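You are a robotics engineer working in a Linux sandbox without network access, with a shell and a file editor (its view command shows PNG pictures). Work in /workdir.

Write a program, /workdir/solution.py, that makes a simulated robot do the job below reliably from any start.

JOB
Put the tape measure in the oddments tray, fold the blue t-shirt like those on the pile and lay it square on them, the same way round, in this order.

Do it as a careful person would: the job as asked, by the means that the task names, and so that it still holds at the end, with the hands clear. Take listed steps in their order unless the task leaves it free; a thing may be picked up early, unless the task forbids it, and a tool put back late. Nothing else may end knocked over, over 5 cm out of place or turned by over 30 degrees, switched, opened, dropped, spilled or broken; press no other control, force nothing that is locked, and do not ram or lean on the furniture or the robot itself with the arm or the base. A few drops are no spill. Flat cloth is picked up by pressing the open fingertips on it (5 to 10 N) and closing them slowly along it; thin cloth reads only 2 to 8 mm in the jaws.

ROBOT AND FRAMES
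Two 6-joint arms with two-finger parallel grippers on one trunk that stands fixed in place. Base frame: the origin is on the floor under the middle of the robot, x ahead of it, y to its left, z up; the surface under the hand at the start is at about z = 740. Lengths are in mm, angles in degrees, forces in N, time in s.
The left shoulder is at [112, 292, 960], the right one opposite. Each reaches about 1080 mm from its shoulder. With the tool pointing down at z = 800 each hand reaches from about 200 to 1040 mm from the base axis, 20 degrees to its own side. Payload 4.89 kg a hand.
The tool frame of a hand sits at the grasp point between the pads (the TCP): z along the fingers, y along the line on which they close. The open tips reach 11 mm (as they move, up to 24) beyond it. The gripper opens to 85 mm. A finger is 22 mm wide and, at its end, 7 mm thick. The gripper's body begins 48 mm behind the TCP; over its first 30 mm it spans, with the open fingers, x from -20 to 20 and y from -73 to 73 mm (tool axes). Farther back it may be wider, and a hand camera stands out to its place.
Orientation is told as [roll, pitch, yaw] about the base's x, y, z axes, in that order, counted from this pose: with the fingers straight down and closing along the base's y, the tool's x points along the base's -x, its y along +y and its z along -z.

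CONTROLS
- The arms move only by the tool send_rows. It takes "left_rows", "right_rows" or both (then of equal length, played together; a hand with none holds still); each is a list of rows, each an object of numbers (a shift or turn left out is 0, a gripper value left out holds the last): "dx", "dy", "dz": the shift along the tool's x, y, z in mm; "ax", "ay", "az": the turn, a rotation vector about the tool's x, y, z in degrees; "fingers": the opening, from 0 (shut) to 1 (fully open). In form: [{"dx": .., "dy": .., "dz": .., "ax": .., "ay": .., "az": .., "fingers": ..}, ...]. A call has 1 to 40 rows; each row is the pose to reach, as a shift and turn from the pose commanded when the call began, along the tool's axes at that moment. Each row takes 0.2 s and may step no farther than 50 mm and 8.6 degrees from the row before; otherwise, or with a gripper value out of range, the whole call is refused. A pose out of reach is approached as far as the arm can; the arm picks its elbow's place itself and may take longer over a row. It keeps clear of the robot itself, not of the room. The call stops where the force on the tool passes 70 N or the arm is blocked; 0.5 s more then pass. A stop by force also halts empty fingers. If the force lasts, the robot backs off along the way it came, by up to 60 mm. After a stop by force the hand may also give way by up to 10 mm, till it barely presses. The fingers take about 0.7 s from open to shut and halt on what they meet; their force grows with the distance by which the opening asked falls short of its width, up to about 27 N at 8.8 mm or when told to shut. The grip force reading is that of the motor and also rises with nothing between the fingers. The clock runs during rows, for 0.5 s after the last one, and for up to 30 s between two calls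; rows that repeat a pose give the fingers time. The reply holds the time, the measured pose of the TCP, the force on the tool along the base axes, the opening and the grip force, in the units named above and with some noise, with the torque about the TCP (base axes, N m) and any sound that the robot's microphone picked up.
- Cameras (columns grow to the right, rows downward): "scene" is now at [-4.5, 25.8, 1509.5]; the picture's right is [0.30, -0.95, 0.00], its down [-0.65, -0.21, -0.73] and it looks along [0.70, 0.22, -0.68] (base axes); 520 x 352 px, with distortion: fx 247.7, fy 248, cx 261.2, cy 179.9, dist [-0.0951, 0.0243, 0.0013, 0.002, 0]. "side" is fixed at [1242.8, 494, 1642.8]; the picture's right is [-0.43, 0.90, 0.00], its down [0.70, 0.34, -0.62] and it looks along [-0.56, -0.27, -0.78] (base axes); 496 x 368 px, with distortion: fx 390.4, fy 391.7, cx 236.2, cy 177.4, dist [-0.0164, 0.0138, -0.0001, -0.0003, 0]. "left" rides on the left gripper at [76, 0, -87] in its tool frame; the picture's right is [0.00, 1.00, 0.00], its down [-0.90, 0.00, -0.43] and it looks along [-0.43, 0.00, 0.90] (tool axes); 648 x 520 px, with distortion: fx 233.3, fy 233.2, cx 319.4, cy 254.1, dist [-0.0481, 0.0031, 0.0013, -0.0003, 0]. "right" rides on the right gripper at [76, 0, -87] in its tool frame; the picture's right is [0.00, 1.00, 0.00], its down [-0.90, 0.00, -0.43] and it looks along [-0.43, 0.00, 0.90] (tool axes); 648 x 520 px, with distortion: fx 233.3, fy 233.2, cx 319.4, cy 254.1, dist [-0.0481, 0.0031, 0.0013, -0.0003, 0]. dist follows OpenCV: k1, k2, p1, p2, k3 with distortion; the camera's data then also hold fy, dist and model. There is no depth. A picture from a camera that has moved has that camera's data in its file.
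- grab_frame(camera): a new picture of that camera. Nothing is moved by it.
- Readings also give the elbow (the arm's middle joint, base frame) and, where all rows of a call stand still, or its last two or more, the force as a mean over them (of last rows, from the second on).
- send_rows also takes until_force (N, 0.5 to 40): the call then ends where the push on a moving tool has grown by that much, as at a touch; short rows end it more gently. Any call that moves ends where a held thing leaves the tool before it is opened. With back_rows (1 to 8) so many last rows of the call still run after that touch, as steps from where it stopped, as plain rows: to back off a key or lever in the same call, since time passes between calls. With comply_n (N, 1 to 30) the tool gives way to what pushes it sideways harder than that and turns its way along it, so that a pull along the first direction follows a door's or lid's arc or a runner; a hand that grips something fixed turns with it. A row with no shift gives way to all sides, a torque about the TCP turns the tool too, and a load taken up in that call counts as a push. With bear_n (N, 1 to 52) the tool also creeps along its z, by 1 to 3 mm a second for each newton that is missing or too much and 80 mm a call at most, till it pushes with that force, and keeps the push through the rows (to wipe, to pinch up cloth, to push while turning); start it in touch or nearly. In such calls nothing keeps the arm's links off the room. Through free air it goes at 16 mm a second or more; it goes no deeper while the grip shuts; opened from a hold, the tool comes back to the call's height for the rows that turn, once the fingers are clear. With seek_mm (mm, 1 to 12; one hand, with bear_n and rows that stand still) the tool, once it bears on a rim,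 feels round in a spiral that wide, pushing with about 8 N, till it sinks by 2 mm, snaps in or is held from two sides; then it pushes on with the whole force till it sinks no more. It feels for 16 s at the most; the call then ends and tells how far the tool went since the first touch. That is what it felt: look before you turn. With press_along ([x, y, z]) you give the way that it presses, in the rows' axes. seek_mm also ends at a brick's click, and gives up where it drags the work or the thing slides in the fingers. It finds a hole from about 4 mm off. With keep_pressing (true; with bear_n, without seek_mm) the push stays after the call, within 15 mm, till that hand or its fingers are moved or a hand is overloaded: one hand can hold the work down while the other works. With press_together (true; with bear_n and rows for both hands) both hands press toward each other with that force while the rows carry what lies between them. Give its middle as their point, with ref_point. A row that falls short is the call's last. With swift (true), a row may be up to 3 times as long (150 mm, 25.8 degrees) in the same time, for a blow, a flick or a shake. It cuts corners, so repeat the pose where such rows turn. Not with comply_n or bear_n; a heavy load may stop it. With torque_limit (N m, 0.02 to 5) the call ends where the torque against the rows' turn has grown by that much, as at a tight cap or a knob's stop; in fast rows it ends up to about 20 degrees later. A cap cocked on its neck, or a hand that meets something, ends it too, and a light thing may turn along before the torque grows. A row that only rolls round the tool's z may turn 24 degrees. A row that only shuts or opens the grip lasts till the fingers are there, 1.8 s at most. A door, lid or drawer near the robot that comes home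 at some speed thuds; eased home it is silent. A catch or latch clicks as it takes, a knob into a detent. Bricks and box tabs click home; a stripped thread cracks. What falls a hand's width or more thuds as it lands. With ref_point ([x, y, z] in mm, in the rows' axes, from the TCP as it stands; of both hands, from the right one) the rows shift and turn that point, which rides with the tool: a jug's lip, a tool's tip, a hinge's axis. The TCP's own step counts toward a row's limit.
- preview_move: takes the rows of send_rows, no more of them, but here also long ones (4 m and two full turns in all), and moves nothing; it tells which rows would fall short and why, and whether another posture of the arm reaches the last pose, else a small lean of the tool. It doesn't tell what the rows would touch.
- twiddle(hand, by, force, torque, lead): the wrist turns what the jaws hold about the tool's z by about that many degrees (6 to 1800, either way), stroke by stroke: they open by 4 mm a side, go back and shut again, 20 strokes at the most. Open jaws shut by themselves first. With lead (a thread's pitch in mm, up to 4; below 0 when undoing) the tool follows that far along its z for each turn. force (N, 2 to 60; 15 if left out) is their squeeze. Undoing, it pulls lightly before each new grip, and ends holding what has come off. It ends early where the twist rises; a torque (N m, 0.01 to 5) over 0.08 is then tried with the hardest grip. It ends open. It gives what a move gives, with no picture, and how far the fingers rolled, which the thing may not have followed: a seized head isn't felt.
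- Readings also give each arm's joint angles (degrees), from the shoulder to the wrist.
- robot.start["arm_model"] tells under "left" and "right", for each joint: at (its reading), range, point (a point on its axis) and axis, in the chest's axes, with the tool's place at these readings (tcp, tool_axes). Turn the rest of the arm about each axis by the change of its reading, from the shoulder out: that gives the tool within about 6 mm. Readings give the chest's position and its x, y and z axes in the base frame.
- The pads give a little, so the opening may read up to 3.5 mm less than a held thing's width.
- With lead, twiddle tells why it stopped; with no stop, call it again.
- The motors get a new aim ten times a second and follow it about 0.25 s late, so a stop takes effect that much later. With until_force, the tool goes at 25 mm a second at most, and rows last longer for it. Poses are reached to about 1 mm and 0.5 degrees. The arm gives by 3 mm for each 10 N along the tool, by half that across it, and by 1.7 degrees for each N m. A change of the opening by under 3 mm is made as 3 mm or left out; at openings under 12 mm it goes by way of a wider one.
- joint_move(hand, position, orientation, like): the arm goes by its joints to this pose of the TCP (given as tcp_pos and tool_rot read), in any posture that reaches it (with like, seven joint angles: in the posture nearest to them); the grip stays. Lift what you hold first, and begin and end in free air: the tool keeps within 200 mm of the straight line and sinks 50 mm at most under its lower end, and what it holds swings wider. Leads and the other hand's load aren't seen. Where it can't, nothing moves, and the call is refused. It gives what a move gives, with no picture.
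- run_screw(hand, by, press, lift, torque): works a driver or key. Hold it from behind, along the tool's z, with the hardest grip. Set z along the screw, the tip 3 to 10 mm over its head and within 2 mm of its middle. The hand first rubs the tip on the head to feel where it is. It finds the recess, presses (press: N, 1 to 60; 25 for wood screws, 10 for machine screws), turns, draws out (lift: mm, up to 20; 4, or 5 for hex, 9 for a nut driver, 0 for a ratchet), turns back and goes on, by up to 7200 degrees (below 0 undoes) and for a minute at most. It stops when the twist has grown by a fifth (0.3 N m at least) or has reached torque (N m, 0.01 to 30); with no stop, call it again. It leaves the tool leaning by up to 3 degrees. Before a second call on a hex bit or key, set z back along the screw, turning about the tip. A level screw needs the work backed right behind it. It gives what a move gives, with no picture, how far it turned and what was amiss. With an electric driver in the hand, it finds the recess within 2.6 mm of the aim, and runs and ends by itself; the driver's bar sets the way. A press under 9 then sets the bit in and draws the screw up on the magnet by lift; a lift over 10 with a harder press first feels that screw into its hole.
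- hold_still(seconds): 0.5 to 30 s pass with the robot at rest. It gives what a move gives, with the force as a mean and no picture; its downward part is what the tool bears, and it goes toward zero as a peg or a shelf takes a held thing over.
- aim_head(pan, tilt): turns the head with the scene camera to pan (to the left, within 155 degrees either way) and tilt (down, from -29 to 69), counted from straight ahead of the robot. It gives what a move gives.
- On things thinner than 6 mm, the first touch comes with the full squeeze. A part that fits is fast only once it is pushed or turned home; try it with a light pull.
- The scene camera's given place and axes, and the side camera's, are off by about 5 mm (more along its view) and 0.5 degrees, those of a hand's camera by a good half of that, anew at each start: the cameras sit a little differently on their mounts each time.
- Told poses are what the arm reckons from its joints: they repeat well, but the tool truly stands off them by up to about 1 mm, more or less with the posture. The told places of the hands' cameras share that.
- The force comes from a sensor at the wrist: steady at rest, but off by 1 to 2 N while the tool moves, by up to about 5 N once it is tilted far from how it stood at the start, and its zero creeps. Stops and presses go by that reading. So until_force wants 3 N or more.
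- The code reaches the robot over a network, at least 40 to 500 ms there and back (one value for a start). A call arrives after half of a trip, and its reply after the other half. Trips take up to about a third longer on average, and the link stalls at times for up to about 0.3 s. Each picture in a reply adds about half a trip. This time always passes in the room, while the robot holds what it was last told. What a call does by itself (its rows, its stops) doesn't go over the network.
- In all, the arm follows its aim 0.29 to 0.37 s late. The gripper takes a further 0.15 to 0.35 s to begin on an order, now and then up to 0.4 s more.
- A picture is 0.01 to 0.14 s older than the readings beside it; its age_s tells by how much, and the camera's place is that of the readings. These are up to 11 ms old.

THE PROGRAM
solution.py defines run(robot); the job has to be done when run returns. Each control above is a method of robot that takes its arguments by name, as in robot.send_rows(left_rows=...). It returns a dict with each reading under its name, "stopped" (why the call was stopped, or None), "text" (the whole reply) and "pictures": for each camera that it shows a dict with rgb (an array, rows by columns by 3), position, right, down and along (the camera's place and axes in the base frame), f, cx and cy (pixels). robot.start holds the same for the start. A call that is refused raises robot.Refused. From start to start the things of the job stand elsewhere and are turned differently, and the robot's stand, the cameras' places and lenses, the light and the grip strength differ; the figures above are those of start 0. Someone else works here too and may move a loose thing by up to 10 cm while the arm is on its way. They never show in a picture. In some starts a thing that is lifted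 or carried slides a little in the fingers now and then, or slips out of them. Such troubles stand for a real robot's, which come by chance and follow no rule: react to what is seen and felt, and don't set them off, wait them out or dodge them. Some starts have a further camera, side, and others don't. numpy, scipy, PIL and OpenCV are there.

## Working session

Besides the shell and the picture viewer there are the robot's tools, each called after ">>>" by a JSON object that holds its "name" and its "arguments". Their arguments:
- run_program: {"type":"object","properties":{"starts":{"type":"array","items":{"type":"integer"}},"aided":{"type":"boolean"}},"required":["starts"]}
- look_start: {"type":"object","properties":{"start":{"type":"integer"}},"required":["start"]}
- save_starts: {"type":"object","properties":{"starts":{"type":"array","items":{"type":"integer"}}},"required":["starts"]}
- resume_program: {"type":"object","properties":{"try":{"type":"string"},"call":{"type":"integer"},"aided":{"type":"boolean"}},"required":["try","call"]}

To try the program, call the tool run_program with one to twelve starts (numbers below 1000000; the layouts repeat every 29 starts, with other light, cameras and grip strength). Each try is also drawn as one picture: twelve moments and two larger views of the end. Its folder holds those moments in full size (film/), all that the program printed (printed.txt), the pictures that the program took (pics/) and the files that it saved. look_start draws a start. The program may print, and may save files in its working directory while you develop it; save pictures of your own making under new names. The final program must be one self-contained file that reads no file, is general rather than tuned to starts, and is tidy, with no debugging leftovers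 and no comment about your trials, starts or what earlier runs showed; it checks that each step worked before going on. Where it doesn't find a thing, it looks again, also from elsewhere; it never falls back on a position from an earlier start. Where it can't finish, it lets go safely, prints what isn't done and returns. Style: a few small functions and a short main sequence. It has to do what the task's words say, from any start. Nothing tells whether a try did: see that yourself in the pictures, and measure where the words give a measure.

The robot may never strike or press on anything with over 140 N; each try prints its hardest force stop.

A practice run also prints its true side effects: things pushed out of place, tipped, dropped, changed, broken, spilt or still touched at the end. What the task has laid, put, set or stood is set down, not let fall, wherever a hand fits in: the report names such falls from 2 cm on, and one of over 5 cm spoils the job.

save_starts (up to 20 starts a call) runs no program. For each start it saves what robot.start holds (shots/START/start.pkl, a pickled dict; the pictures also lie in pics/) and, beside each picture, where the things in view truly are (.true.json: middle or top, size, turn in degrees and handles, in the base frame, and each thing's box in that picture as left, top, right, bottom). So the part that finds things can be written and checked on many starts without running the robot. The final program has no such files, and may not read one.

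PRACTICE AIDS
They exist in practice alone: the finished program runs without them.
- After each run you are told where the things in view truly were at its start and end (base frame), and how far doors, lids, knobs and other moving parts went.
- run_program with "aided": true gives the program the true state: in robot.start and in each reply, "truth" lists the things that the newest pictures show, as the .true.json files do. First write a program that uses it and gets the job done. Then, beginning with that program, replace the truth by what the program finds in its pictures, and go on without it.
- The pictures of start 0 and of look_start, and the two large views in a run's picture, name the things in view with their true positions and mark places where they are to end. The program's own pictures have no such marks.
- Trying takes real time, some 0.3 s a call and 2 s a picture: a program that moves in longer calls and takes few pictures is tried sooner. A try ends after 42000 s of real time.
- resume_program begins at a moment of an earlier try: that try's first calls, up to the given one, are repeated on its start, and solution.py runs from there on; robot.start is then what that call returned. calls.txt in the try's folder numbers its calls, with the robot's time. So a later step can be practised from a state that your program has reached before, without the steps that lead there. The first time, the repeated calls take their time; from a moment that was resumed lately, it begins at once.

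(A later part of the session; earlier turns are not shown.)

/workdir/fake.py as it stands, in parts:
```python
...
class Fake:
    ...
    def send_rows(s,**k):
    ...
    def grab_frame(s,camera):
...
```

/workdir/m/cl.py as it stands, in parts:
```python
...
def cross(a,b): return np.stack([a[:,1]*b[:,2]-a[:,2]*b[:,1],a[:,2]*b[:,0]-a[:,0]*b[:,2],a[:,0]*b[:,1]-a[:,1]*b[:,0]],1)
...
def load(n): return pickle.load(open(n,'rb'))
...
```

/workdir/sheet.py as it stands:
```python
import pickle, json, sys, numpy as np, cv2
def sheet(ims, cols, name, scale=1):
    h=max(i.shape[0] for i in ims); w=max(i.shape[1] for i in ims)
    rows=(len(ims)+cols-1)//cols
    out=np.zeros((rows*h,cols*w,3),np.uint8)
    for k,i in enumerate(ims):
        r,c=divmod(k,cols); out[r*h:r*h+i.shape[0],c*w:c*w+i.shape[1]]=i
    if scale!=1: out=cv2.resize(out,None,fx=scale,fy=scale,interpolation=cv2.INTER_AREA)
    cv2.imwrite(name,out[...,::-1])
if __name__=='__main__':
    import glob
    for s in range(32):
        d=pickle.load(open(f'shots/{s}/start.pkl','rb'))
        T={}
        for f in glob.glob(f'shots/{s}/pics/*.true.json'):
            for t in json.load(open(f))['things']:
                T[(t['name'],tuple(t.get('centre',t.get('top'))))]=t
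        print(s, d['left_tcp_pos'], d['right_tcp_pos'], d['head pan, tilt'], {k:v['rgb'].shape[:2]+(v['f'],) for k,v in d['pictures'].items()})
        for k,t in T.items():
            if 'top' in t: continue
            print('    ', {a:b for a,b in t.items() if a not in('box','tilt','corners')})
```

View /workdir/v/t.png

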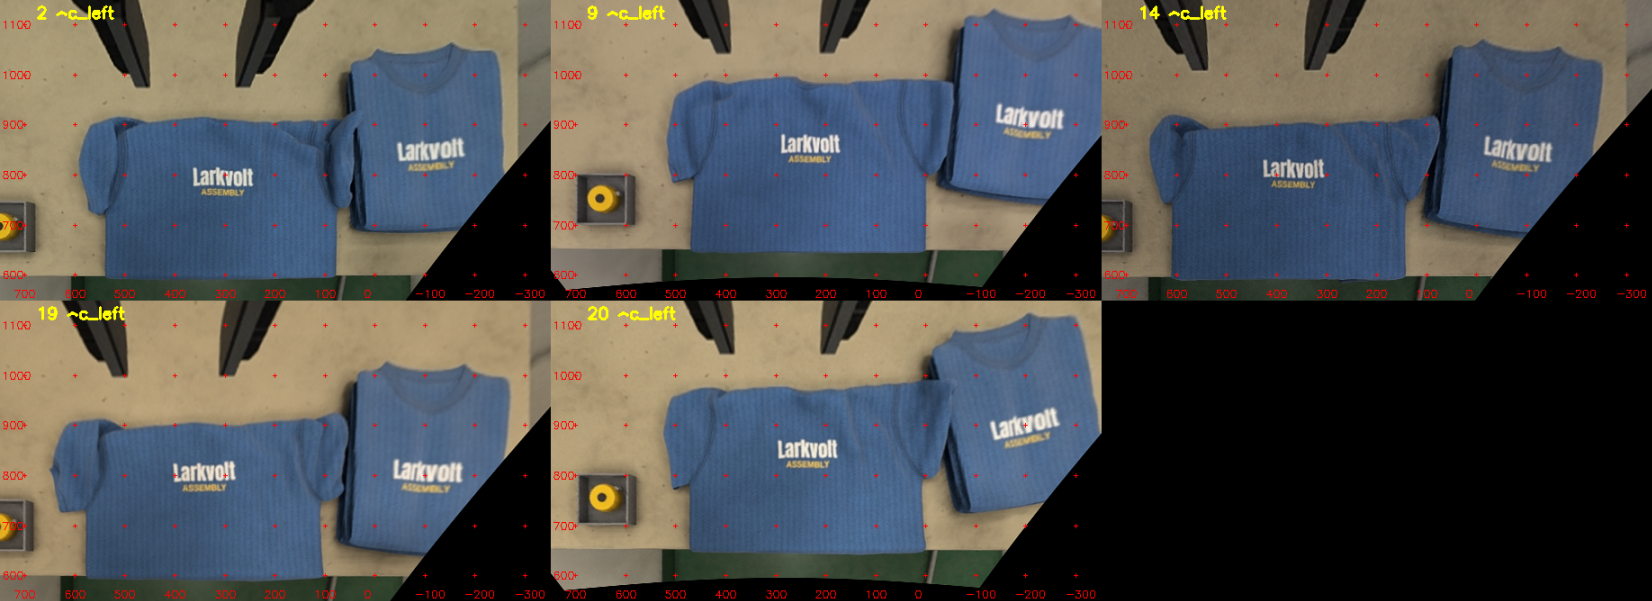

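```bash
cd /workdir; for r in 007_start0 007_start10 007_start14 007_start18 008_start9 009_start1 010_start27 010_start5 010_start9; do echo == $r; grep "^survey\|^tape\|^grip\|^set\|^lost\|^bump\|^tray" runs/$r/log.txt | sed 's/pile (.*//; s/ | r .*//' | cut -c1-170; done; grep -l "^lost\|^bump" runs/*/log.txt; grep -h "^pinch\|^again" runs/01[0]*/log.txt | sed -E 's/.*t=([0-9.]+) .*gap ([0-9.@]+) .*gap ([0-9.@]+)/\1 \2 \3/' | tr '\n' ';'
```

```text
== 007_start0
survey tape [ 860.1 -168.6  779. ] tray (array([701.6, 636.5, 740. ]), 0.0) 
tape [ 860.1 -168.6  779. ] [ 866.5 -170.4  779. ]
grip t=16.1  l [867, -171, 784] lean 20 F[0, -1, 1] gap 0.0@21.7
survey tape [887.1 -87.  779. ] tray (array([702., 636., 740.]), 0.0) 
tape [887.1 -87.  779. ] [892.4 -88.5 779. ]
grip t=35.8  l [893, -89, 784] lean 14 F[-1, -1, 1] gap 53.5@26.3
tray (array([702., 636., 740.]), 0.0) (array([702., 640., 740.]), 0.0)
set t=45.5 stopped in row 8 (left hand): the force on the tool changed by as much l [703, 640, 749] lean 15 F[0, -1, 2] gap 53.5@26.4
survey tape [702.9 635.6 740. ] tray (array([701.5, 636.6, 740. ]), 0.0) 
== 007_start10
survey tape [ 874. -166.  779.] tray (array([752.5, 642.3, 740. ]), 0.0) 
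tape [ 874. -166.  779.] [ 874.  -163.9  779. ]
grip t=16.7  l [874, -163, 785] lean 22 F[0, -1, 0] gap 0.0@21.9
survey tape [ 802.2 -136.7  779. ] tray (array([751.2, 641.9, 740. ]), 0.0) 
tape [ 802.2 -136.7  779. ] [ 800.6 -134.5  779. ]
grip t=36.5  l [801, -134, 782] lean 5 F[0, 0, 0] gap 53.5@41.3
tray (array([751.2, 641.9, 740. ]), 0.0) (array([749.6, 641.8, 740. ]), 0.0)
set t=46.1 stopped in row 7 (left hand): the force on the tool changed by as much l [750, 642, 747] lean 5 F[0, -1, 1] gap 53.5@42.5
survey tape [751.2 645.2 740. ] tray (array([751.2, 641.6, 740. ]), 0.0) 
== 007_start14
survey tape [835.6 -36.4 779. ] tray (array([699.1, 747.2, 740. ]), 0.0) 
tape [835.6 -36.4 779. ] [832.5 -34.8 779. ]
bump t=14.3 stopped in row 6 (left hand): the force on the tool changed by as much l [832, -35, 788] lean 0 F[0, 0, 0] gap 85.1@0.1
survey tape [862.5  13.5 779. ] tray (array([698.8, 747.7, 740. ]), 0.0) 
tape [862.5  13.5 779. ] [859.2  15.  779. ]
grip t=33.2  l [860, 15, 781] lean 0 F[0, 0, 1] gap 53.8@21.1
tray (array([698.8, 747.7, 740. ]), 0.0) (array([698. , 746.6, 740. ]), 0.0)
set t=42.8 stopped in row 8 (left hand): the force on the tool changed by as much l [699, 747, 745] lean 0 F[0, 0, 1] gap 53.8@21.2
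survey tape [695.9 755.7 740. ] tray (array([699.2, 746.7, 740. ]), 0.0) 
== 007_start18
survey tape [ 790.9 -154.4  779. ] tray (array([701. , 641.3, 740. ]), 0.0) 
tape [ 790.9 -154.4  779. ] [ 790.9 -155.7  779. ]
grip t=19.3  l [791, -156, 782] lean 6 F[0, 0, 0] gap 0.0@34.1
survey tape [ 845.9 -221.8  779. ] tray (array([700.7, 641.8, 740. ]), 0.0) 
tape [ 845.9 -221.8  779. ] [ 845.6 -223.2  779. ]
grip t=43.7  l [845, -224, 785] lean 25 F[-1, 2, 0] gap 53.7@43.6
tray (array([700.7, 641.8, 740. ]), 0.0) (array([701.1, 644.8, 740. ]), 0.0)
set t=54.8 stopped in row 8 (left hand): the force on the tool changed by as much l [702, 645, 750] lean 25 F[1, 0, 2] gap 53.7@43.5
survey tape [701.1 646.3 740. ] tray (array([700.7, 641.5, 740. ]), 0.0) 
== 008_start9
survey tape [ 894.9 -168.6  779. ] tray (array([753., 640., 740.]), 0.0) 
tape [ 894.9 -168.6  779. ] [ 897.3 -168.7  779. ]
grip t=12.9  l [680, 420, 1130] lean 18 F[-1, -1, 0] gap 85.1@0.1
set t=18.4 stopped in row 8 (right hand): the force on the tool changed by as muc l [680, 420, 1130] lean 18 F[-1, -1, 0] gap 85.1@0.1
survey tape [ 827.2 -100.4  779. ] tray (array([753., 640., 740.]), 0.0) 
tape [ 827.2 -100.4  779. ] [831.  -99.5 779. ]
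grip t=36.9  l [831, -99, 782] lean 5 F[-1, 0, 0] gap 53.6@20.9
tray (array([753., 640., 740.]), 0.0) (array([750.3, 640.8, 740. ]), 0.0)
set t=46.1 stopped in row 8 (left hand): the force on the tool changed by as much l [750, 641, 747] lean 5 F[0, -1, 1] gap 53.6@20.2
survey tape [751.4 641.3 740. ] tray (array([753., 640., 740.]), 0.0) 
== 009_start1
survey tape [ 814.6 -163.9  779. ] tray (array([701.1, 644.9, 740. ]), 0.0) 
tape [ 814.6 -163.9  779. ] [ 813.4 -168.   779. ]
grip t=17.0  l [813, -167, 783] lean 11 F[0, 0, 0] gap 0.0@18.6
survey tape [787.3 -98.5 779. ] tray (array([700. , 645.2, 740. ]), 0.0) 
tape [787.3 -98.5 779. ] [ 784.8 -102.7  779. ]
grip t=35.9  l [785, -102, 781] lean 0 F[0, 0, 2] gap 53.6@32.5
tray (array([700. , 645.2, 740. ]), 0.0) (array([698.1, 647.8, 740. ]), 0.0)
set t=45.2 stopped in row 7 (left hand): the force on the tool changed by as much l [698, 648, 746] lean 0 F[0, 0, 1] gap 53.6@32.6
survey tape [697.  653.2 740. ] tray (array([701.7, 644.2, 740. ]), 0.0) 
== 010_start27
survey tape [ 909.4 -172.   779. ] tray (array([746.1, 638.2, 740. ]), 0.0) 
tape [ 909.4 -172.   779. ] [ 912.3 -171.8  779. ]
grip t=12.9  l [680, 420, 1130] lean 18 F[0, 0, 1] gap 85.2@0.1
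set t=18.2 stopped in row 7 (right hand): the force on the tool changed by as muc l [680, 420, 1130] lean 18 F[0, -1, 0] gap 85.2@0.1
survey tape [ 822.4 -140.7  779. ] tray (array([746.6, 638.1, 740. ]), 0.0) 
tape [ 822.4 -140.7  779. ] [ 820.1 -138.5  779. ]
grip t=38.0  l [820, -139, 782] lean 9 F[0, 0, 0] gap 53.6@22.5
tray (array([746.6, 638.1, 740. ]), 0.0) (array([749., 639., 740.]), 0.0)
set t=47.0 stopped in row 7 (left hand): the force on the tool changed by as much l [750, 639, 751] lean 9 F[0, -1, 1] gap 53.6@22.1
survey tape [752.6 644.2 740. ] tray (array([746.2, 638. , 740. ]), 0.0) 
== 010_start5
survey tape [ 778.9 -149.3  779. ] tray (array([702., 691., 740.]), 0.0) 
tape [ 778.9 -149.3  779. ] [ 776.8 -149.1  779. ]
grip t=15.7  l [777, -150, 782] lean 3 F[0, 0, 0] gap 0.0@21.7
survey tape [ 850.1 -161.7  779. ] tray (array([701.9, 691. , 740. ]), 0.0) 
tape [ 850.1 -161.7  779. ] [ 847.7 -161.7  779. ]
grip t=35.6  l [848, -162, 784] lean 17 F[-1, 1, 1] gap 53.6@40.9
tray (array([701.9, 691. , 740. ]), 0.0) (array([702.2, 691.8, 740. ]), 0.0)
set t=45.6 stopped in row 7 (left hand): the force on the tool changed by as much l [703, 692, 749] lean 17 F[0, -1, 1] gap 53.6@41.5
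survey tape [703.1 692.5 740. ] tray (array([701.2, 690.7, 740. ]), 0.0) 
== 010_start9
survey tape [ 894.9 -168.7  779. ] tray (array([752.9, 639.9, 740. ]), 0.0) 
tape [ 894.9 -168.7  779. ] [ 897.  -168.4  779. ]
grip t=12.7  l [680, 420, 1130] lean 18 F[-1, 0, 0] gap 85.1@0.1
set t=17.8 stopped in row 8 (right hand): the force on the tool changed by as muc l [680, 420, 1130] lean 18 F[-1, 0, 0] gap 85.1@0.0
survey tape [ 827.4 -100.8  779. ] tray (array([753., 640., 740.]), 0.0) 
tape [ 827.4 -100.8  779. ] [ 831.4 -100.2  779. ]
grip t=36.2  l [831, -101, 782] lean 5 F[0, 0, 0] gap 53.6@21.2
tray (array([753., 640., 740.]), 0.0) (array([751., 641., 740.]), 0.0)
set t=45.2 stopped in row 7 (left hand): the force on the tool changed by as much l [752, 641, 747] lean 5 F[-1, 0, 1] gap 53.6@21.0
survey tape [753.2 640.  740. ] tray (array([753.2, 639.7, 740. ]), 0.0) 
runs/007_start14/log.txt
39.8 4.8@26.4 3.1@27.1;43.2 4.8@6.9 3.2@30.1;49.7 4.8@6.4 3.2@30.5;43.6 5.1@4.5 2.6@20.4;50.0 5.1@4.5 2.6@21.3;78.4 3.5@21.0 3.8@21.0;108.8 2.9@5.7 3.5@20.3;110.6 2.6@20.8 3.5@21.2;49.2 5.7@6.1 2.7@24.2;55.9 5.3@5.9 2.7@24.6;91.0 3.4@25.1 5.7@3.9;93.7 3.4@24.7 3.4@23.4;129.0 5.3@4.7 6.5@10.3;131.8 3.0@24.8 5.3@24.7;42.0 4.8@29.9 4.0@23.2;73.9 4.4@9.0 5.2@7.0;80.8 3.6@29.9 4.8@5.7;109.5 4.0@29.4 8.4@18.3;44.2 4.5@21.0 3.2@20.5;75.0 4.5@21.0 3.8@21.1;108.3 6.7@7.1 6.7@6.2;110.8 3.8@16.0 4.8@17.6;60.2 4.8@22.9 4.4@22.9;42.6 3.6@25.7 4.0@26.1;63.1 4.4@14.2 5.2@7.0;69.5 3.6@42.3 5.2@6.7;44.2 4.4@5.4 5.1@13.8;46.8 3.6@20.6 4.4@21.2;50.3 4.1@19.3 7.5@2.0;52.5 4.1@19.6 4.8@12.6;58.4 4.4@20.7 4.4@17.9;85.6 4.4@21.4 3.9@21.0;112.9 3.7@21.1 7.6@12.5;115.0 3.7@20.7 7.6@12.8;
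```

```bash
cd /workdir; cp core.py old/core010.py; cat > prog.py <<'EOF'
"""Puts the tape measure in the tray, then folds the blue t-shirt and lays it on the pile.

The t-shirt is lifted by its hem and spread face up, lifted by its waist and laid down doubled,
then lifted along a line beside the collar and let down on the pile so that both sides go under.
Lengths are in mm and angles in degrees, in the base frame.
"""
from collections import namedtuple

import cv2
import numpy as np
from scipy import ndimage as ndi
from scipy.spatial.transform import Rotation, Slerp

HANDS = ('left', 'right')
SIDE = {'left': 1, 'right': -1}
ARM_BASE = {'left': np.array([60., 420., 960.]), 'right': np.array([60., -420., 960.])}
DOWN = np.diag([-1., 1., -1.])
UP = np.array([0., 0., 1.])
TIP = 24.                   # from the TCP to the shut fingertips
TABLE = 740.
PILE_TOP = 779.
PILE_LENGTH, PILE_WIDTH = 372., 286.
PRINT_TO_WAIST = 145.       # from the lettering down to the cross fold
PRINT_TO_SHOULDER = 169.
SHOULDER_TO_HEM = 636.      # along the side of the doubled t-shirt, both leaves together

Scene = namedtuple('Scene', 'edge pile tray tape corners')


class Trouble(Exception):
    """A step has not worked."""


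# ---------------------------------------------------------------- geometry

def unit(v):
    return v / np.linalg.norm(v, axis=-1, keepdims=True)


def heading(degrees):
    return np.array([np.cos(np.radians(degrees)), np.sin(np.radians(degrees)), 0.])


def angle_of(v):
    return np.degrees(np.arctan2(v[1], v[0]))


def point(x, y, height=0.):
    return np.array([x, y, TABLE + height])


class Box(namedtuple('Box', 'middle turn')):
    """The place and heading of something rectangular."""

    def at(self, ahead, left, up=0.):
        return self.middle + ahead * heading(self.turn) + left * heading(self.turn + 90) + up * UP

    def offset(self, spots):
        """How far ahead and to the left of the middle the spots are."""
        return (spots[..., :2] - self.middle[:2]) @ np.c_[heading(self.turn), heading(self.turn + 90)][:2]


def on_pile(pile, spots, margin=0.):
    return (abs(pile.offset(spots)) < np.array([PILE_LENGTH, PILE_WIDTH]) / 2 + margin).all()


def pile_side(pile, x):
    """y of the pile's left side at x."""
    near, far = (pile.at(end * PILE_LENGTH / 2, PILE_WIDTH / 2) for end in (-1, 1))
    return np.interp(x, [near[0], far[0]], [near[1], far[1]])


def tipped(toward, degrees):
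    """Rotation that leans downward fingers toward a heading."""
    return Rotation.from_rotvec(np.multiply.outer(np.radians(degrees), heading(toward - 90))).as_matrix()


def tool(yaw=0., lean=0., toward=None):
    upright = Rotation.from_euler('z', yaw, degrees=True).as_matrix() @ DOWN
    return tipped(yaw if toward is None else toward, lean) @ upright


def lean_of(rot):
    return np.degrees(np.arccos(min(1., -rot[2, 2])))


def touching(rot):
    """How far the middle of the fingertips is over a surface that their edge touches."""
    return 11 * np.hypot(*rot[:2, 2]) * UP


def headroom(rots):
    """How far the hand's camera and knuckles stay over the fingertips."""
    return (rots[..., 2, :] @ np.array([[76, 0, -111], [0, 48, -86], [0, -48, -86]]).T).min(-1) - 22


def bearing(hand, tip):
    return angle_of(tip - ARM_BASE[hand])


def spare_reach(hand, tip, along):
    """By how much the arm is short of straight with its fingers pointing `along` (one direction a row)."""
    wrist = tip - (TIP + 242) * along - ARM_BASE[hand]
    swing = np.arctan2(wrist[:, 1], wrist[:, 0]) + SIDE[hand] * np.arcsin(134 / np.hypot(*wrist.T[:2]).clip(134))
    out = np.stack([np.cos(swing), np.sin(swing), 0 * swing], 1)
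    knuckle = wrist - 100 * unit(np.cross(along, np.cross(UP, out)))
    return 816 - np.hypot((knuckle * out).sum(1), knuckle[:, 2])


def in_reach(hand, tip, rot, toward=None, spare=10.):
    """The attitude `rot`, leaned outward just enough for the arm to get there."""
    toward = bearing(hand, tip) if toward is None else toward
    rots = tipped(toward, np.arange(0, 90, .5)) @ rot
    return rots[np.argmax(np.minimum(spare_reach(hand, tip, rots[:, :, 2]), spare))]


def farthest(y, span, height):
    """The largest x that both hands reach, `span` apart about y."""
    aside = abs(y) + abs(ARM_BASE['left'][1] - span / 2)
    return ARM_BASE['left'][0] + np.sqrt(1065 ** 2 - aside ** 2 - (TABLE + height - ARM_BASE['left'][2]) ** 2)


def abreast(way, y, span, yaw=0.):
    """Both hands `span` apart about y, through way points (x, height, lean)."""
    return {hand: [(point(x, y + SIDE[hand] * span / 2, height), tool(SIDE[hand] * yaw, lean, 0))
                   for x, height, lean in way] for hand in HANDS}


# ---------------------------------------------------------------- the robot

class Rig:
    """The robot and its latest readings. A pose is a pair: fingertip point, rotation matrix."""

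    def __init__(self, robot):
        self.robot, self.last = robot, robot.start

    def rot(self, hand):
        return Rotation.from_euler('xyz', self.last[hand + '_tool_rot'], degrees=True).as_matrix() @ DOWN

    def tip(self, hand):
        return np.array(self.last[hand + '_tcp_pos']) + TIP * self.rot(hand)[:, 2]

    def shifted(self, hand, shift):
        return self.tip(hand) + shift, self.rot(hand)

    def gap(self, hand):
        return self.last[hand + '_finger_gap']

    def squeeze(self, hand):
        return self.last[hand + '_grasp_force']

    def look(self, camera):
        return self.robot.grab_frame(camera=camera)['pictures'][camera]

    def jaws(self, openings, **options):
        """Takes the fingers of each hand through its list of openings."""
        rows = {hand + '_rows': [{'fingers': float(each)} for each in steps] for hand, steps in openings.items()}
        self.last = self.robot.send_rows(**rows, **options)

    def path(self, ways, speed):
        """Poses 0.2 s apart; the hands pass their n-th way points together."""
        tips = {h: np.array([self.tip(h)] + [tip for tip, _ in way]) for h, way in ways.items()}
        rots = {h: Rotation.from_matrix([self.rot(h)] + [rot for _, rot in way]) for h, way in ways.items()}
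        knots = np.arange(len(next(iter(tips.values()))))
        fine = np.linspace(0, knots[-1], 12 * knots[-1] + 1)
        cost = 1e-6
        for h in ways:
            tips[h] = np.stack([np.interp(fine, knots, axis) for axis in tips[h].T], 1)
            rots[h] = Rotation.from_matrix([in_reach(h, tip, rot, spare=min(10., 40 * t - 10)) for t, tip, rot
                                            in zip(fine, tips[h], Slerp(knots, rots[h])(fine).as_matrix())])
            turns = np.degrees((rots[h][:-1].inv() * rots[h][1:]).magnitude())
            steps = np.linalg.norm(np.diff(tips[h], axis=0), axis=1)
            cost = np.maximum(cost, np.maximum(steps / speed, turns / 8.))
        clock = np.r_[0, np.cumsum(cost)]
        pace = np.ones(int(np.ceil(clock[-1])))
        if len(pace) > 1:
            pace = np.r_[1 / 3, 2 / 3, pace[2:], 2 / 3, 1 / 3]
        times = np.minimum(np.cumsum(pace) / pace.sum() * clock[-1], clock[-1])
        return {h: list(zip(np.stack([np.interp(times, clock, axis) for axis in tips[h].T], 1),
                            Slerp(clock, rots[h])(times).as_matrix())) for h in ways}

    def move(self, ways, speed=45., fingers=None, rest=0, **options):
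        """Leads each hand of `ways` through its poses. Tells whether it got there without a stop."""
        paths = {h: path + path[-1:] * rest for h, path in self.path(ways, speed).items()}
        origin = {h: (self.tip(h), self.rot(h)) for h in paths}
        for first in range(0, len(next(iter(paths.values()))), 40):
            rows = {}
            for h, path in paths.items():
                opening = fingers[h] if isinstance(fingers, dict) else fingers
                rows[h + '_rows'] = [row(origin[h], pose, opening) for pose in path[first:first + 40]]
                origin[h] = path[first:first + 40][-1]
            self.last = self.robot.send_rows(**rows, **options)
            if self.last['stopped'] or any(np.linalg.norm(self.tip(h) - origin[h][0]) > 40 for h in paths):
                return False
        return True

    def go(self, ways, **options):
        if not self.move(ways, **options):
            raise Trouble(self.last['stopped'] or 'an arm fell short of its goal')


def row(origin, pose, fingers):
    (tip0, rot0), (tip, rot) = origin, pose
    shift = rot0.T @ (tip - TIP * rot[:, 2] - tip0 + TIP * rot0[:, 2])
    turn = Rotation.from_matrix(rot0.T @ rot).as_rotvec(degrees=True)
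    values = dict(zip(('dx', 'dy', 'dz', 'ax', 'ay', 'az'), map(float, [*shift, *turn])))
    return values if fingers is None else dict(values, fingers=float(fingers))


# ---------------------------------------------------------------- pictures

CELL = 2.
XS, YS = np.meshgrid(np.arange(480, 1300, CELL), np.arange(-480, 960, CELL), indexing='ij')


def project(picture, points):
    offset = points - picture['position']
    depth = offset @ picture['along']
    x, y = (offset @ picture[axis] / np.maximum(depth, 1e-3) for axis in ('right', 'down'))
    k1, k2, p1, p2, k3 = picture['dist']
    r = x * x + y * y
    radial = 1 + r * (k1 + r * (k2 + r * k3))
    u = picture['f'] * (x * radial + 2 * p1 * x * y + p2 * (r + 2 * x * x)) + picture['cx']
    v = picture['fy'] * (y * radial + p1 * (r + 2 * y * y) + 2 * p2 * x * y) + picture['cy']
    return [np.where((depth < 1) | (r > 5), -1e4, c).astype(np.float32) for c in (u, v)]


def chart(picture, z):
    """The picture laid onto the level plane z; black where that is out of view."""
    u, v = project(picture, np.stack([XS, YS, np.full_like(XS, z)], -1))
    return cv2.remap(cv2.GaussianBlur(picture['rgb'].astype(np.float32), (0, 0), .6), u, v, cv2.INTER_LINEAR)


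def disc(mm):
    return cv2.getStructuringElement(cv2.MORPH_ELLIPSE, (int(mm / CELL) | 1,) * 2)


def opened(mask, mm):
    return cv2.morphologyEx(mask.astype(np.uint8), cv2.MORPH_OPEN, disc(mm)) > 0


def closed(mask, mm):
    return cv2.morphologyEx(mask.astype(np.uint8), cv2.MORPH_CLOSE, disc(mm)) > 0


def spots(mask):
    return np.stack([XS[mask], YS[mask]], 1)


def blobs(mask, least):
    """The connected parts of more than `least` square mm, largest first."""
    labels, count = ndi.label(mask)
    areas = ndi.sum(mask, labels, range(1, count + 1)) * CELL ** 2
    return [labels == i + 1 for i in np.argsort(-areas) if areas[i] > least]


def outline(mask):
    """Middle, sides and turn (within 45 degrees of x) of the least rectangle round a mask."""
    middle, sides, turn = cv2.minAreaRect(spots(mask).astype(np.float32))
    return np.array(middle), sorted(sides), (turn + 45) % 90 - 45


def blueness(image):
    return (image[..., 2] - image[..., 0]) / (image[..., 2] + image[..., 0] + 8)


def cloth(image):
    return opened(ndi.binary_fill_holes((blueness(image) > .1) & (image[..., 2] > 1.08 * image[..., 1])), 8)


def table_top(image):
    """The table's outline and its colour."""
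    tone = blueness(image)
    warm = (image[..., 0] > image[..., 1]) & (tone < -.06) & (image[..., 0] > 50)
    wood = np.median(tone[warm & (XS > 650) & (abs(YS - 300) < 450)])
    top = np.zeros(tone.shape, np.uint8)
    for part in blobs(opened(warm & (tone < wood * .7), 14), 1e4)[:1]:
        cv2.fillConvexPoly(top, cv2.convexHull(cv2.findNonZero(part.astype(np.uint8))), 1)
    return top > 0, wood


def find_edge(picture):
    """x of the table's near edge."""
    top = table_top(chart(picture, TABLE))[0][:, abs(YS[0] - 300) < 200]
    return np.median(XS[top.argmax(0), 0]) + 2 if top.any(0).all() and not top[0].any() else None


def find_tape(picture, pile):
    """The foot of the tape measure, on the pile or on the table."""
    for z in (PILE_TOP, TABLE):
        image = chart(picture, z + 11)
        yellow = (blueness(image) < -.42) & (image[..., 1] > .55 * image[..., 0]) & (image[..., 0] > 50)
        for part in blobs(opened(ndi.binary_fill_holes(yellow), 30), 1300):
            foot = np.r_[spots(part).mean(0), z]
            if part.sum() * CELL ** 2 < 6000 and (z == TABLE or on_pile(pile, foot)):
                return foot
    return None


def find_tray(picture):
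    image = chart(picture, TABLE + 12)
    top, wood = table_top(image)
    tone = blueness(image)
    grey = top & (XS < 1100) & (tone > wood * .62) & (tone < .08) & ~ndi.binary_dilation(cloth(image), disc(20))
    for part in blobs(opened(ndi.binary_fill_holes(closed(grey, 10)), 50), 7000):
        _, (short, long), _ = outline(part)
        if 85 < short and long < 150 and np.median(image[part]) > .3 * np.median(image[top]):
            return Box(np.r_[spots(part).mean(0), TABLE], outline(ndi.binary_dilation(part, disc(24)) & grey)[2])
    return None


def find_pile(picture):
    """The middle of the pile's top, and the heading of its collars."""
    for part in sorted(blobs(cloth(chart(picture, 760.)) & (XS > 560), 4e4), key=lambda part: YS[part].mean()):
        middle, sides, turn = outline(part)
        if np.allclose(sides, [PILE_WIDTH, PILE_LENGTH], atol=35):
            return Box(np.r_[middle, PILE_TOP] + 7 * heading(turn), turn)
    return None


def find_hem_corners(picture):
    """For each hand a hem corner of the loose t-shirt, headed along the side seam."""
    parts = blobs(cloth(chart(picture, TABLE + 2)) & (XS > 560), 4e4)
    if not parts:
        return None
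    shirt = spots(max(parts, key=lambda part: YS[part].mean()))
    hull = cv2.convexHull(shirt.astype(np.float32))[:, 0]
    apart = np.linalg.norm(hull[:, None] - hull[None], axis=2)
    ends = sorted(hull[list(np.unravel_index(apart.argmax(), apart.shape))], key=lambda end: -end[1])
    corners = {}
    for hand, end in zip(HANDS, ends):
        inward = shirt[np.linalg.norm(shirt - end, axis=1) < 55].mean(0) - end
        corners[hand] = Box(np.r_[end - 5 * unit(inward), TABLE], angle_of(inward) + 45 * SIDE[hand])
    return corners if apart.max() < 530 else None


def find_corner(picture, hand, guess):
    """A hem corner seen from close by, if it is about where it is thought to be."""
    outward = -heading(guess.turn - 45 * SIDE[hand])
    near = spots(cloth(chart(picture, TABLE + 2)) & (np.hypot(XS - guess.middle[0], YS - guess.middle[1]) < 35))
    if not len(near):
        return None
    out = near @ outward[:2]
    corner = point(*near[out > out.max() - 2].mean(0)) + 3 * outward
    return Box(corner, guess.turn) if np.linalg.norm(corner - guess.middle) < 20 else None


def find_print(picture, guess):
    """The white lettering on the cloth, if it is near `guess`."""
    image = chart(picture, guess[2])
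    blue = cloth(image) & (np.hypot(XS - guess[0], YS - guess[1]) < 200)
    if not blue.any():
        return None
    red, _, bright = np.median(image[blue], 0)
    white = ndi.binary_erosion(blue, disc(12)) & (image[..., 0] > red + .45 * bright) & (image[..., 2] > 1.15 * bright)
    for part in blobs(closed(white, 20), 800):
        middle, sides, turn = outline(part)
        if 100 < sides[1] < 160 and np.linalg.norm(middle - guess[:2]) < 120:
            return Box(np.r_[middle, guess[2]], turn)
    return None


def find_ends(picture, edge, y):
    """x of the near and of the far end of the cloth on the table, along the line at y."""
    for part in blobs(cloth(chart(picture, TABLE + 8)) & (XS > edge - 30) & (abs(YS - y) < 12), 5000):
        return XS[part].min(), XS[part].max()
    return None


def look_for(rig, what, stands, find):
    """What `find` makes of the hands' pictures from `stands`, or else from places round about."""
    for shift in ([0, 0, 0], [60, 50, 20], [-50, -50, 60], [20, 90, 110]):
        if any(np.linalg.norm(rig.tip(hand) - tip - shift) > 10 for hand, (tip, _) in stands.items()):
            rig.go({hand: [(tip + shift, rot)] for hand, (tip, rot) in stands.items()})
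        seen = find(*map(rig.look, stands))
        if all(each is not None for each in seen):
            return seen
    raise Trouble(what + ' cannot be made out')


def read_scene(left, right):
    pile = find_pile(right)
    tape = find_tape(left, pile) if pile else None
    if pile and (tape is None or tape[1] < 150):
        tape = find_tape(right, pile)
    return Scene(find_edge(left), pile, find_tray(left), tape, find_hem_corners(left))


def survey(rig):
    stands = {'left': (point(680, 420, 390), tool(0, 18)), 'right': (point(680, -120, 390), tool(0, 18))}
    return look_for(rig, 'one of the things on the table', stands, read_scene)


# ---------------------------------------------------------------- the tape measure

def tape_grip(hand, tape):
    return in_reach(hand, tape + 60 * UP, tool(bearing(hand, tape)))


def holds_tape(rig, hand):
    return 45 < rig.gap(hand) < 62


def take_tape(rig, hand, scene):
    """Grips the tape measure. Gives the fingertips' place relative to its foot, or None."""
    rot = tape_grip(hand, scene.tape)
    rig.go({hand: [(scene.tape + 130 * UP, rot)]}, fingers=1)
    tape = find_tape(rig.look(hand), scene.pile)
    if tape is None or np.linalg.norm(tape - scene.tape) > 25:
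        return None
    if not (rig.move({hand: [(tape + 55 * UP, rot), (tape + 30 * UP, rot)]})
            and rig.move({hand: [(tape + 2 * UP + touching(rot), rot)]}, speed=8, until_force=5)):
        return None
    rig.jaws({hand: [0]})
    if holds_tape(rig, hand):
        return rig.tip(hand) - tape
    rig.jaws({hand: [1]})
    return None


def aloft(rig, hand):
    return np.r_[rig.tip(hand)[:2], PILE_TOP + 46], rig.rot(hand)


def set_down(rig, hand, tip, rot):
    """Lowers the tape measure till it bears, and lets go unless it met something too early."""
    if rig.move({hand: [(np.r_[tip[:2], PILE_TOP + 46], rot), (tip + 34 * UP, rot)]}):
        rig.move({hand: [(tip - 6 * UP, rot)]}, speed=8, until_force=4)
        if rig.tip(hand)[2] < tip[2] + 10:
            rig.jaws({hand: [.78]})


def bring_closer(rig, scene):
    """The right hand moves the tape measure to where the left one can take it."""
    hold = take_tape(rig, 'right', scene)
    rot = rig.rot('right')
    if hold is not None and rig.move({'right': [aloft(rig, 'right')]}):
        set_down(rig, 'right', scene.pile.at(-110, 70) + hold, rot)


def bring_to_tray(rig, scene):
    """The left hand sets the tape measure down with its fingers in two corners of the tray."""
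    rig.go({'right': [(point(640, -330, 360), tool(0, 10))]})
    hold, tray = take_tape(rig, 'left', scene), scene.tray
    rot = rig.rot('left')

    def turn():
        return tool(tray.turn + 45 - bearing('left', scene.tape)) @ DOWN

    for _ in range(3):
        if hold is None or not holds_tape(rig, 'left'):
            return
        if rig.move({'left': [aloft(rig, 'left'), (tray.middle + [60, -90, 130], turn() @ rot)]}):
            tray = find_tray(rig.look('left')) or tray
            set_down(rig, 'left', tray.middle + 4 * UP + turn() @ hold, turn() @ rot)


def stow_tape(rig):
    for _ in range(8):
        scene = survey(rig)
        if np.linalg.norm(scene.tape - scene.tray.middle) < 32:
            return scene
        hand = 'right' if lean_of(tape_grip('left', scene.tape)) > 26 else 'left'
        (bring_closer if hand == 'right' else bring_to_tray)(rig, scene)
        if holds_tape(rig, hand):
            break
        rig.go({hand: [rig.shifted(hand, 110 * UP)]})
    raise Trouble('the tape measure did not get into the tray')


# ---------------------------------------------------------------- the t-shirt

def release(rig):
    """Opens both hands and draws them off the cloth."""
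    rig.jaws({hand: [.38] for hand in HANDS})
    rig.go({hand: [rig.shifted(hand, 45 * UP - 25 * rig.rot(hand)[:, 2])] for hand in HANDS})


def pinch(rig, grips, force):
    """Gathers the cloth at a pose with an opening for each hand, and lifts it a little. Tells whether both have it."""
    def at(*heights):
        return {hand: [(tip + height * UP + touching(rot), rot) for height in heights]
                for hand, (tip, rot, _) in grips.items()}

    rig.go(at(100, 25, 5), fingers={hand: opening for hand, (_, _, opening) in grips.items()})
    rig.jaws({hand: [opening] * 3 + [0] for hand, (_, _, opening) in grips.items()}, bear_n=force)
    weak = [hand for hand in HANDS if rig.squeeze(hand) < 15]
    if weak:
        rig.jaws({hand: [.045, 0] for hand in weak})
    if min(map(rig.gap, HANDS)) > 2 and rig.move(at(60)) and min(map(rig.gap, HANDS)) > 2:
        return True
    rig.go(at(10))
    release(rig)
    rig.go(at(120))
    return False


def pick_up(rig, what, plan, force=6):
    """Pinches the cloth where `plan` says, looking anew till both hands have it."""
    for attempt in range(4):
        grips = plan(attempt)
        if grips and pinch(rig, grips, force + attempt):
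            return grips
    raise Trouble(what + ' could not be picked up')


def carry(rig, ways, **options):
    rig.go(ways, **options)
    if min(map(rig.gap, HANDS)) < .7:
        raise Trouble('the t-shirt slipped out of a hand')


def hem_grips(rig, corners):
    def grip(hand, corner):
        tip = corner.at(14, -27 * SIDE[hand])
        return tip, in_reach(hand, tip + 25 * UP, tool(corner.turn), corner.turn), .42

    first = {hand: grip(hand, corner) for hand, corner in corners.items()}
    rig.go({hand: [(tip + 100 * UP, rot)] for hand, (tip, rot, _) in first.items()}, fingers=.42)
    seen = {hand: find_corner(rig.look(hand), hand, corner) for hand, corner in corners.items()}
    return {hand: grip(hand, corner) for hand, corner in seen.items()} if all(seen.values()) else None


def spread(rig, scene):
    """Lays the t-shirt face up beside the pile, a little of its hem over the table's edge. Gives the waist's middle."""
    edge, span = scene.edge, 450
    y = max(pile_side(scene.pile, edge + 330) + 235, pile_side(scene.pile, edge) + 250)
    waist = point(edge + 175, min(y, scene.tray.middle[1] - 300))
    pick_up(rig, 'the hem', lambda again: hem_grips(rig, (survey(rig) if again else scene).corners))
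    carry(rig, abreast([(780, 340, 25), (edge + 90, 620, 42), (edge + 90, 730, 45)], waist[1], span), rest=3)

    # The cloth lies down without sliding while the hands sink as fast as they travel.
    foot = waist[0] - 407
    top = next(height for height in range(600, 400, -5) if foot + height < farthest(waist[1], span, height))
    carry(rig, abreast([(foot + 2 * top - 690, 690, 45), (foot + top, top, 45)], waist[1], span), speed=40)
    carry(rig, abreast([(foot + top, top - 25, 45), (foot + 350, 325, 30), (foot + 140, 140, 20),
                        (edge - 130, 0, 10), (edge - 75, -130, 15)], waist[1], span))
    rig.jaws({hand: [.5] for hand in HANDS})
    rig.go(abreast([(edge - 120, -90, 12), (edge - 120, 140, 10)], waist[1], span))
    return waist


def waist_grips(rig, waist):
    guess = waist + [PRINT_TO_WAIST, 0, 10]
    rig.go({'left': [(guess + [30, 70, 300], tool(0, 10))], 'right': [(waist + [-100, -260, 230], tool(45, 10))]})
    mark, = look_for(rig, 'the lettering', {'left': rig.shifted('left', 0)}, lambda view: [find_print(view, guess)])
    tips = {hand: point(mark.middle[0] - PRINT_TO_WAIST, mark.middle[1] + 205 * SIDE[hand]) for hand in HANDS}
    return {hand: (tip, in_reach(hand, tip + 25 * UP, tool(-90 * SIDE[hand]), 90), .6) for hand, tip in tips.items()}


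def double(rig, scene, waist):
    """Folds the hem half under, with the left side on the table by the pile. Gives the fold's middle."""
    edge, pile, span = scene.edge, scene.pile, 406
    grips = pick_up(rig, 'the waist', lambda again: waist_grips(rig, waist))
    x, y, _ = (grips['left'][0] + grips['right'][0]) / 2
    fold = point(edge + 26, max(pile_side(pile, edge + 310) + 64, pile_side(pile, edge) + 40) - 141)
    far = min(fold[0] + 440, farthest(fold[1], span, 440))
    rise = abreast([(x + 20, 200, 20), (x + 70, 400, 35), (edge + 330, 440, 45)], y, span, -90)
    over = abreast([(far, 440, 45)], fold[1], span, -90)
    carry(rig, {hand: rise[hand] + over[hand] for hand in HANDS}, rest=2)
    ways = abreast([(far, 400, 45), (far - 10, 345, 45), (fold[0] + 120, 128, 30), (fold[0], 20, 25)],
                   fold[1], span, -90)
    for *_, (tip, _) in ways.values():
        tip[2] += (PILE_TOP - TABLE) * on_pile(pile, tip, 25)
    carry(rig, ways, speed=40)
    release(rig)
    return fold


def side_grips(rig, scene, fold):
    """Both ends of the line that becomes the left side; the far one takes in shoulder and hem."""
    stands = {hand: (fold + [85, y, 330], tool(0, 14)) for hand, y in zip(HANDS, (280, -10))}
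    guess = np.r_[fold[0] + PRINT_TO_WAIST, fold[1], PILE_TOP + 3]
    (near, far), mark = look_for(rig, 'the doubled t-shirt', stands, lambda left, right: (
        find_ends(left, scene.edge, fold[1] + 144), find_print(right, guess)))
    if abs(mark.middle[0] - near - PRINT_TO_WAIST) > 40 or abs(mark.turn) > 12:
        raise Trouble('the cross fold came out wrong')
    slant = 113 * np.radians(mark.turn)
    shoulder = mark.middle[0] + PRINT_TO_SHOULDER - slant
    hem = min(far, near + SHOULDER_TO_HEM - (shoulder - near))
    first = point(max(near + 20, scene.edge + 16), mark.middle[1] + 145, 2)
    second = point(min(hem - 15, shoulder + 10), max(mark.middle[1] + 134 + slant, fold[1] + 129), 2)
    grips = {'left': (first, tool(-10, 18), .5),
             'right': (second, in_reach('right', second + 25 * UP, tool(10, 15), 10), .9)}
    rig.go({hand: [(grips[hand][0] + shift, grips[hand][1])]
            for hand, shift in zip(HANDS, ([0, 110, 200], [-30, -90, 200]))})
    return grips


def far_attitude(tip, turn, roll, room):
    """The right hand's attitude nearest to a roll about the pile's axis that reaches `tip` with headroom."""
    rolls, pitches = np.mgrid[0:61:3, 0:81:2].reshape(2, -1)
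    rots = tipped(turn + 90, rolls) @ tipped(turn + 10, pitches) @ tool(turn + 10)
    short = np.maximum(12 - spare_reach('right', tip, rots[:, :, 2]), 0)
    cost = .3 * (rolls - roll) ** 2 + (pitches - 20) ** 2 + 1e3 * short + 50 * np.maximum(room - headroom(rots), 0)
    return rots[cost.argmin()]


def in_line(way, pile, span):
    """One hand `span` behind the other along the pile, through way points (left, up, roll) over its middle."""
    ways = {hand: [] for hand in HANDS}
    for left, up, roll in way:
        for start in -158. - np.arange(0, 60, 4):
            tip = pile.at(start + span, min(left, .91 * left), up)
            rot = far_attitude(tip, pile.turn, roll, 35 - up)
            if spare_reach('right', tip, rot[None, :, 2])[0] > 6:
                break
        ways['left'].append((pile.at(start, left, up), tool(pile.turn - 10, 25 + roll / 2.4, pile.turn - 55)))
        ways['right'].append((tip + max(0, 30 - up - headroom(rot)) * UP, rot))
    return ways


def stack(rig, scene, fold):
    """Hangs the doubled t-shirt over the pile and lets it down to the right and back, so that both sides go under."""
    grips = pick_up(rig, 'the side', lambda again: side_grips(rig, scene, fold), force=7)
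    span = np.linalg.norm(grips['right'][0] - grips['left'][0]) + 9
    carry(rig, in_line([(70, 300, 32), (35, 510, 37)], scene.pile, span), rest=3)
    carry(rig, in_line([(35, 480, 37), (-58, 389, 37), (-150, 298, 30)], scene.pile, span), speed=35)
    carry(rig, in_line([(0, 148, 20), (138, 22, 8)], scene.pile, span), speed=35)
    release(rig)


def inspect(rig, pile):
    """Takes the hands clear, and checks the t-shirt's lettering and outline against the pile."""
    def find(_, view):
        parts = blobs(cloth(chart(view, PILE_TOP + 12)) & (XS > 560), 4e4)
        return find_print(view, pile.at(-30, 0, 25)), spots(parts[0]) if parts else None

    stands = {'left': (pile.middle + [-150, 330, 280], tool(-20, 18)), 'right': (pile.middle + [-60, 0, 360], tool(0, 8))}
    mark, shirt = look_for(rig, 'the folded t-shirt', stands, find)
    centred = (abs(pile.offset(mark.middle) - [-30, 0]) < 25).all() and abs(mark.turn - pile.turn) < 8
    if not (centred and on_pile(pile, shirt, 25)):
        raise Trouble('it does not lie square on the pile')


# ---------------------------------------------------------------- the job

def give_up(rig):
    """Sets down over the table whatever is held, lets go and takes the hands clear."""
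    if any(rig.gap(hand) > .7 and rig.squeeze(hand) > 3 for hand in HANDS):
        x, _, z = np.min([rig.tip(hand) for hand in HANDS], 0)
        above = np.array([max(0, 720 - x), 0, PILE_TOP + 100 - z])
        rig.move({hand: [rig.shifted(hand, np.maximum(above, 0) * UP), rig.shifted(hand, above)] for hand in HANDS})
        rig.move({hand: [rig.shifted(hand, -132 * UP)] for hand in HANDS}, speed=10, until_force=5)
    rig.jaws({hand: [1] for hand in HANDS})
    rig.move({hand: [rig.shifted(hand, max(0, TABLE + 250 - rig.tip(hand)[2]) * UP)] for hand in HANDS})


def run(robot):
    rig = Rig(robot)
    to_do = ['put the tape measure in the tray', 'fold the t-shirt and lay it square on the pile']
    try:
        scene = stow_tape(rig)
        to_do.pop(0)
        waist = spread(rig, scene)
        fold = double(rig, scene, waist)
        stack(rig, scene, fold)
        inspect(rig, scene.pile)
        print('Done: the tape measure is in the tray and the t-shirt lies folded on the pile.')
    except (Trouble, robot.Refused) as trouble:
        print(f'Not done: {"; ".join(to_do)} ({trouble}).')
        give_up(rig)
EOF
cat > hook.py <<'EOF'


import builtins, pickle, sys, collections
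np.set_printoptions(precision=1, suppress=True, linewidth=250)
def print(*a, **k): builtins.print(*a, file=open('log.txt', 'a')); a and str(a[0]).startswith(('Done', 'Not')) and builtins.print(*a)
STEPS = ('take_tape', 'set_down', 'bring_closer', 'bring_to_tray', 'survey', 'stow_tape', 'hem_grips', 'waist_grips', 'side_grips', 'spread', 'double', 'stack', 'inspect', 'give_up')
COUNT = collections.Counter()
def where(kind):
    f = sys._getframe(2); names = []
    while f: names.append(f.f_code.co_name); f = f.f_back
    step = next((n for n in names if n in STEPS), 'x'); step += '_pinch' if 'pinch' in names else ''
    COUNT[step, kind] += 1
    return '%s%d' % (step, COUNT[step, kind])
def show(rig, tag):
    r = rig.last
    print(tag, 't=%.1f' % r['t'], (r['stopped'] or '')[:70], ' | '.join('%s %s lean %.0f F%s gap %s@%s' % (h[0], rig.tip(h).round().astype(int).tolist(), lean_of(rig.rot(h)), np.round(r[h + '_force']).astype(int).tolist(), r[h + '_finger_gap'], r[h + '_grasp_force']) for h in HANDS))
def keep(rig, camera, name, tell=False):
    if camera not in rig.robot.start['pictures'] and camera == 'side' and not RESUMED: camera = 'scene'
    r = rig.robot.grab_frame(camera=camera); pic = r['pictures'][camera]; truth = r.get('truth')
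    pickle.dump(dict(pic, truth=truth), open(name + '.pkl', 'wb'))
    for t in truth or []:
        if tell and t['name'] == 'blue works t-shirt': print('   ', name, {k: t[k] for k in ('own_corners', 'neck', 'top_z', 'lies_open', 'corners')})
    return pic
RESUMED = False
SHOTS = {'spread1': 'a', 'spread3': 'b', 'double_pinch2': 'c', 'double1': 'd', 'double3': 'e', 'stack_pinch2': 'f', 'stack1': 'g', 'stack2': 'h', 'stack3': 'k', 'inspect1': 'm'}
def _look(rig, camera): return keep(rig, camera, where(camera) + '_' + camera)
def _move(rig, *a, _old=Rig.move, **k):
    ok = _old(rig, *a, **k); tag = where('move'); show(rig, tag + ('' if ok else ' FALSE'))
    if not ok: print(rig.last['text'][-400:].replace('\n', ' '))
    if tag in SHOTS: keep(rig, 'side', SHOTS[tag], True)
    return ok
def _jaws(rig, *a, _old=Rig.jaws, **k): _old(rig, *a, **k); show(rig, 'jaws_' + where('jaws'))
Rig.look, Rig.move, Rig.jaws = _look, _move, _jaws
WATCH = dict(read_scene=(), take_tape=('tape',), hem_grips=('corners', 'seen'), waist_grips=('waist', 'mark'), spread=('top', 'foot'), double=('fold', 'far'),
             side_grips=('near', 'far', 'mark', 'shoulder', 'hem', 'first', 'second'), inspect=('mark', 'centred'))
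def _prof(frame, event, arg):
    n = frame.f_code.co_name
    if event == 'return' and n in WATCH:
        L = frame.f_locals; print('#' + n, arg if n == 'read_scene' else '', *['%s=%s' % (k, L[k]) for k in WATCH[n] if k in L])
_run = run
def run(robot):
    sys.setprofile(_prof)
    try: vary(robot); _run(robot)
    finally: sys.setprofile(None)
def vary(robot): pass
EOF
cat > mk.py <<'EOF'
import sys
open('solution.py','w').write(''.join(open(f).read() for f in ['prog.py']+sys.argv[1:]))
EOF
python3 mk.py hook.py; cat > tmp2.py <<'EOF'
import pickle,numpy as np,glob,re
from prog import *
import prog
n=0; S=[]
for f in sorted(glob.glob('runs/0[01][789 0]_start*/s*_left.pkl')):
    L=pickle.load(open(f,'rb')); R=pickle.load(open(f.replace('_left','_right'),'rb'))
    s=read_scene(L,R); n+=1
    if any(x is None for x in s): print(f,s)
    part=min(blobs(cloth(chart(R,760.))&(XS>560),4e4),key=lambda p:YS[p].mean()); S.append(outline(part)[1])
print(n,np.min(S,0),np.max(S,0))
EOF
python3 tmp2.py
```

```text
runs/010_start8/s1_left.pkl Scene(edge=np.float64(594.0), pile=Box(middle=array([ 912.43855954, -123.17752727,  779.        ]), turn=-2.2906112670898438), tray=None, tape=array([698.16508796, 707.49932341, 740.        ]), corners={'left': Box(middle=array([822.98382488, 556.89564992, 740.        ]), turn=np.float64(-33.273801503713074)), 'right': Box(middle=array([771.61311167,  91.60650889, 740.        ]), turn=np.float64(16.48572715056249))})
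107 [277.64797974 355.53286743] [294.36953735 370.65328979]
```

```bash
cd /workdir; cat > tmp2.py <<'EOF'
import pickle,numpy as np,glob,re,cv2
from prog import *
from sheet import sheet
ims=[]
for f in ['runs/010_start8/s1_left.pkl','runs/010_start8/s0_left.pkl','runs/010_start14/s1_left.pkl','runs/010_start27/s2_left.pkl']:
    p=pickle.load(open(f,'rb')); image=chart(p,TABLE+12); top,wood=table_top(image); tone=blueness(image)
    grey = top & (XS < 1100) & (tone > wood * .62) & (tone < .08) & ~ndi.binary_dilation(cloth(image), disc(20))
    m=opened(ndi.binary_fill_holes(closed(grey, 10)), 50)
    print(f,wood,[(outline(b),np.median(image[b])/np.median(image[top])) for b in blobs(m,3000)])
    c=lambda a: cv2.resize(np.uint8(a[40:200,500:700][::-1,::-1]),None,fx=2.5,fy=2.5,interpolation=cv2.INTER_NEAREST)
    ims+=[c(image),c(np.stack([grey*255,m*255,top*120],-1))]
sheet(ims,4,'v/t.png',.8)
EOF
python3 tmp2.py
```

```text
runs/010_start8/s1_left.pkl -0.24766812 []
runs/010_start8/s0_left.pkl -0.24762455 [((array([699., 698.]), [102.0, 104.0], 0.0), np.float32(0.81261945))]
runs/010_start14/s1_left.pkl -0.16245154 [((array([697., 748.]), [106.0, 112.0], 0.0), np.float32(0.50244206))]
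runs/010_start27/s2_left.pkl -0.16297485 [((array([746., 638.]), [104.0, 104.0], 0.0), np.float32(0.5857559))]
```

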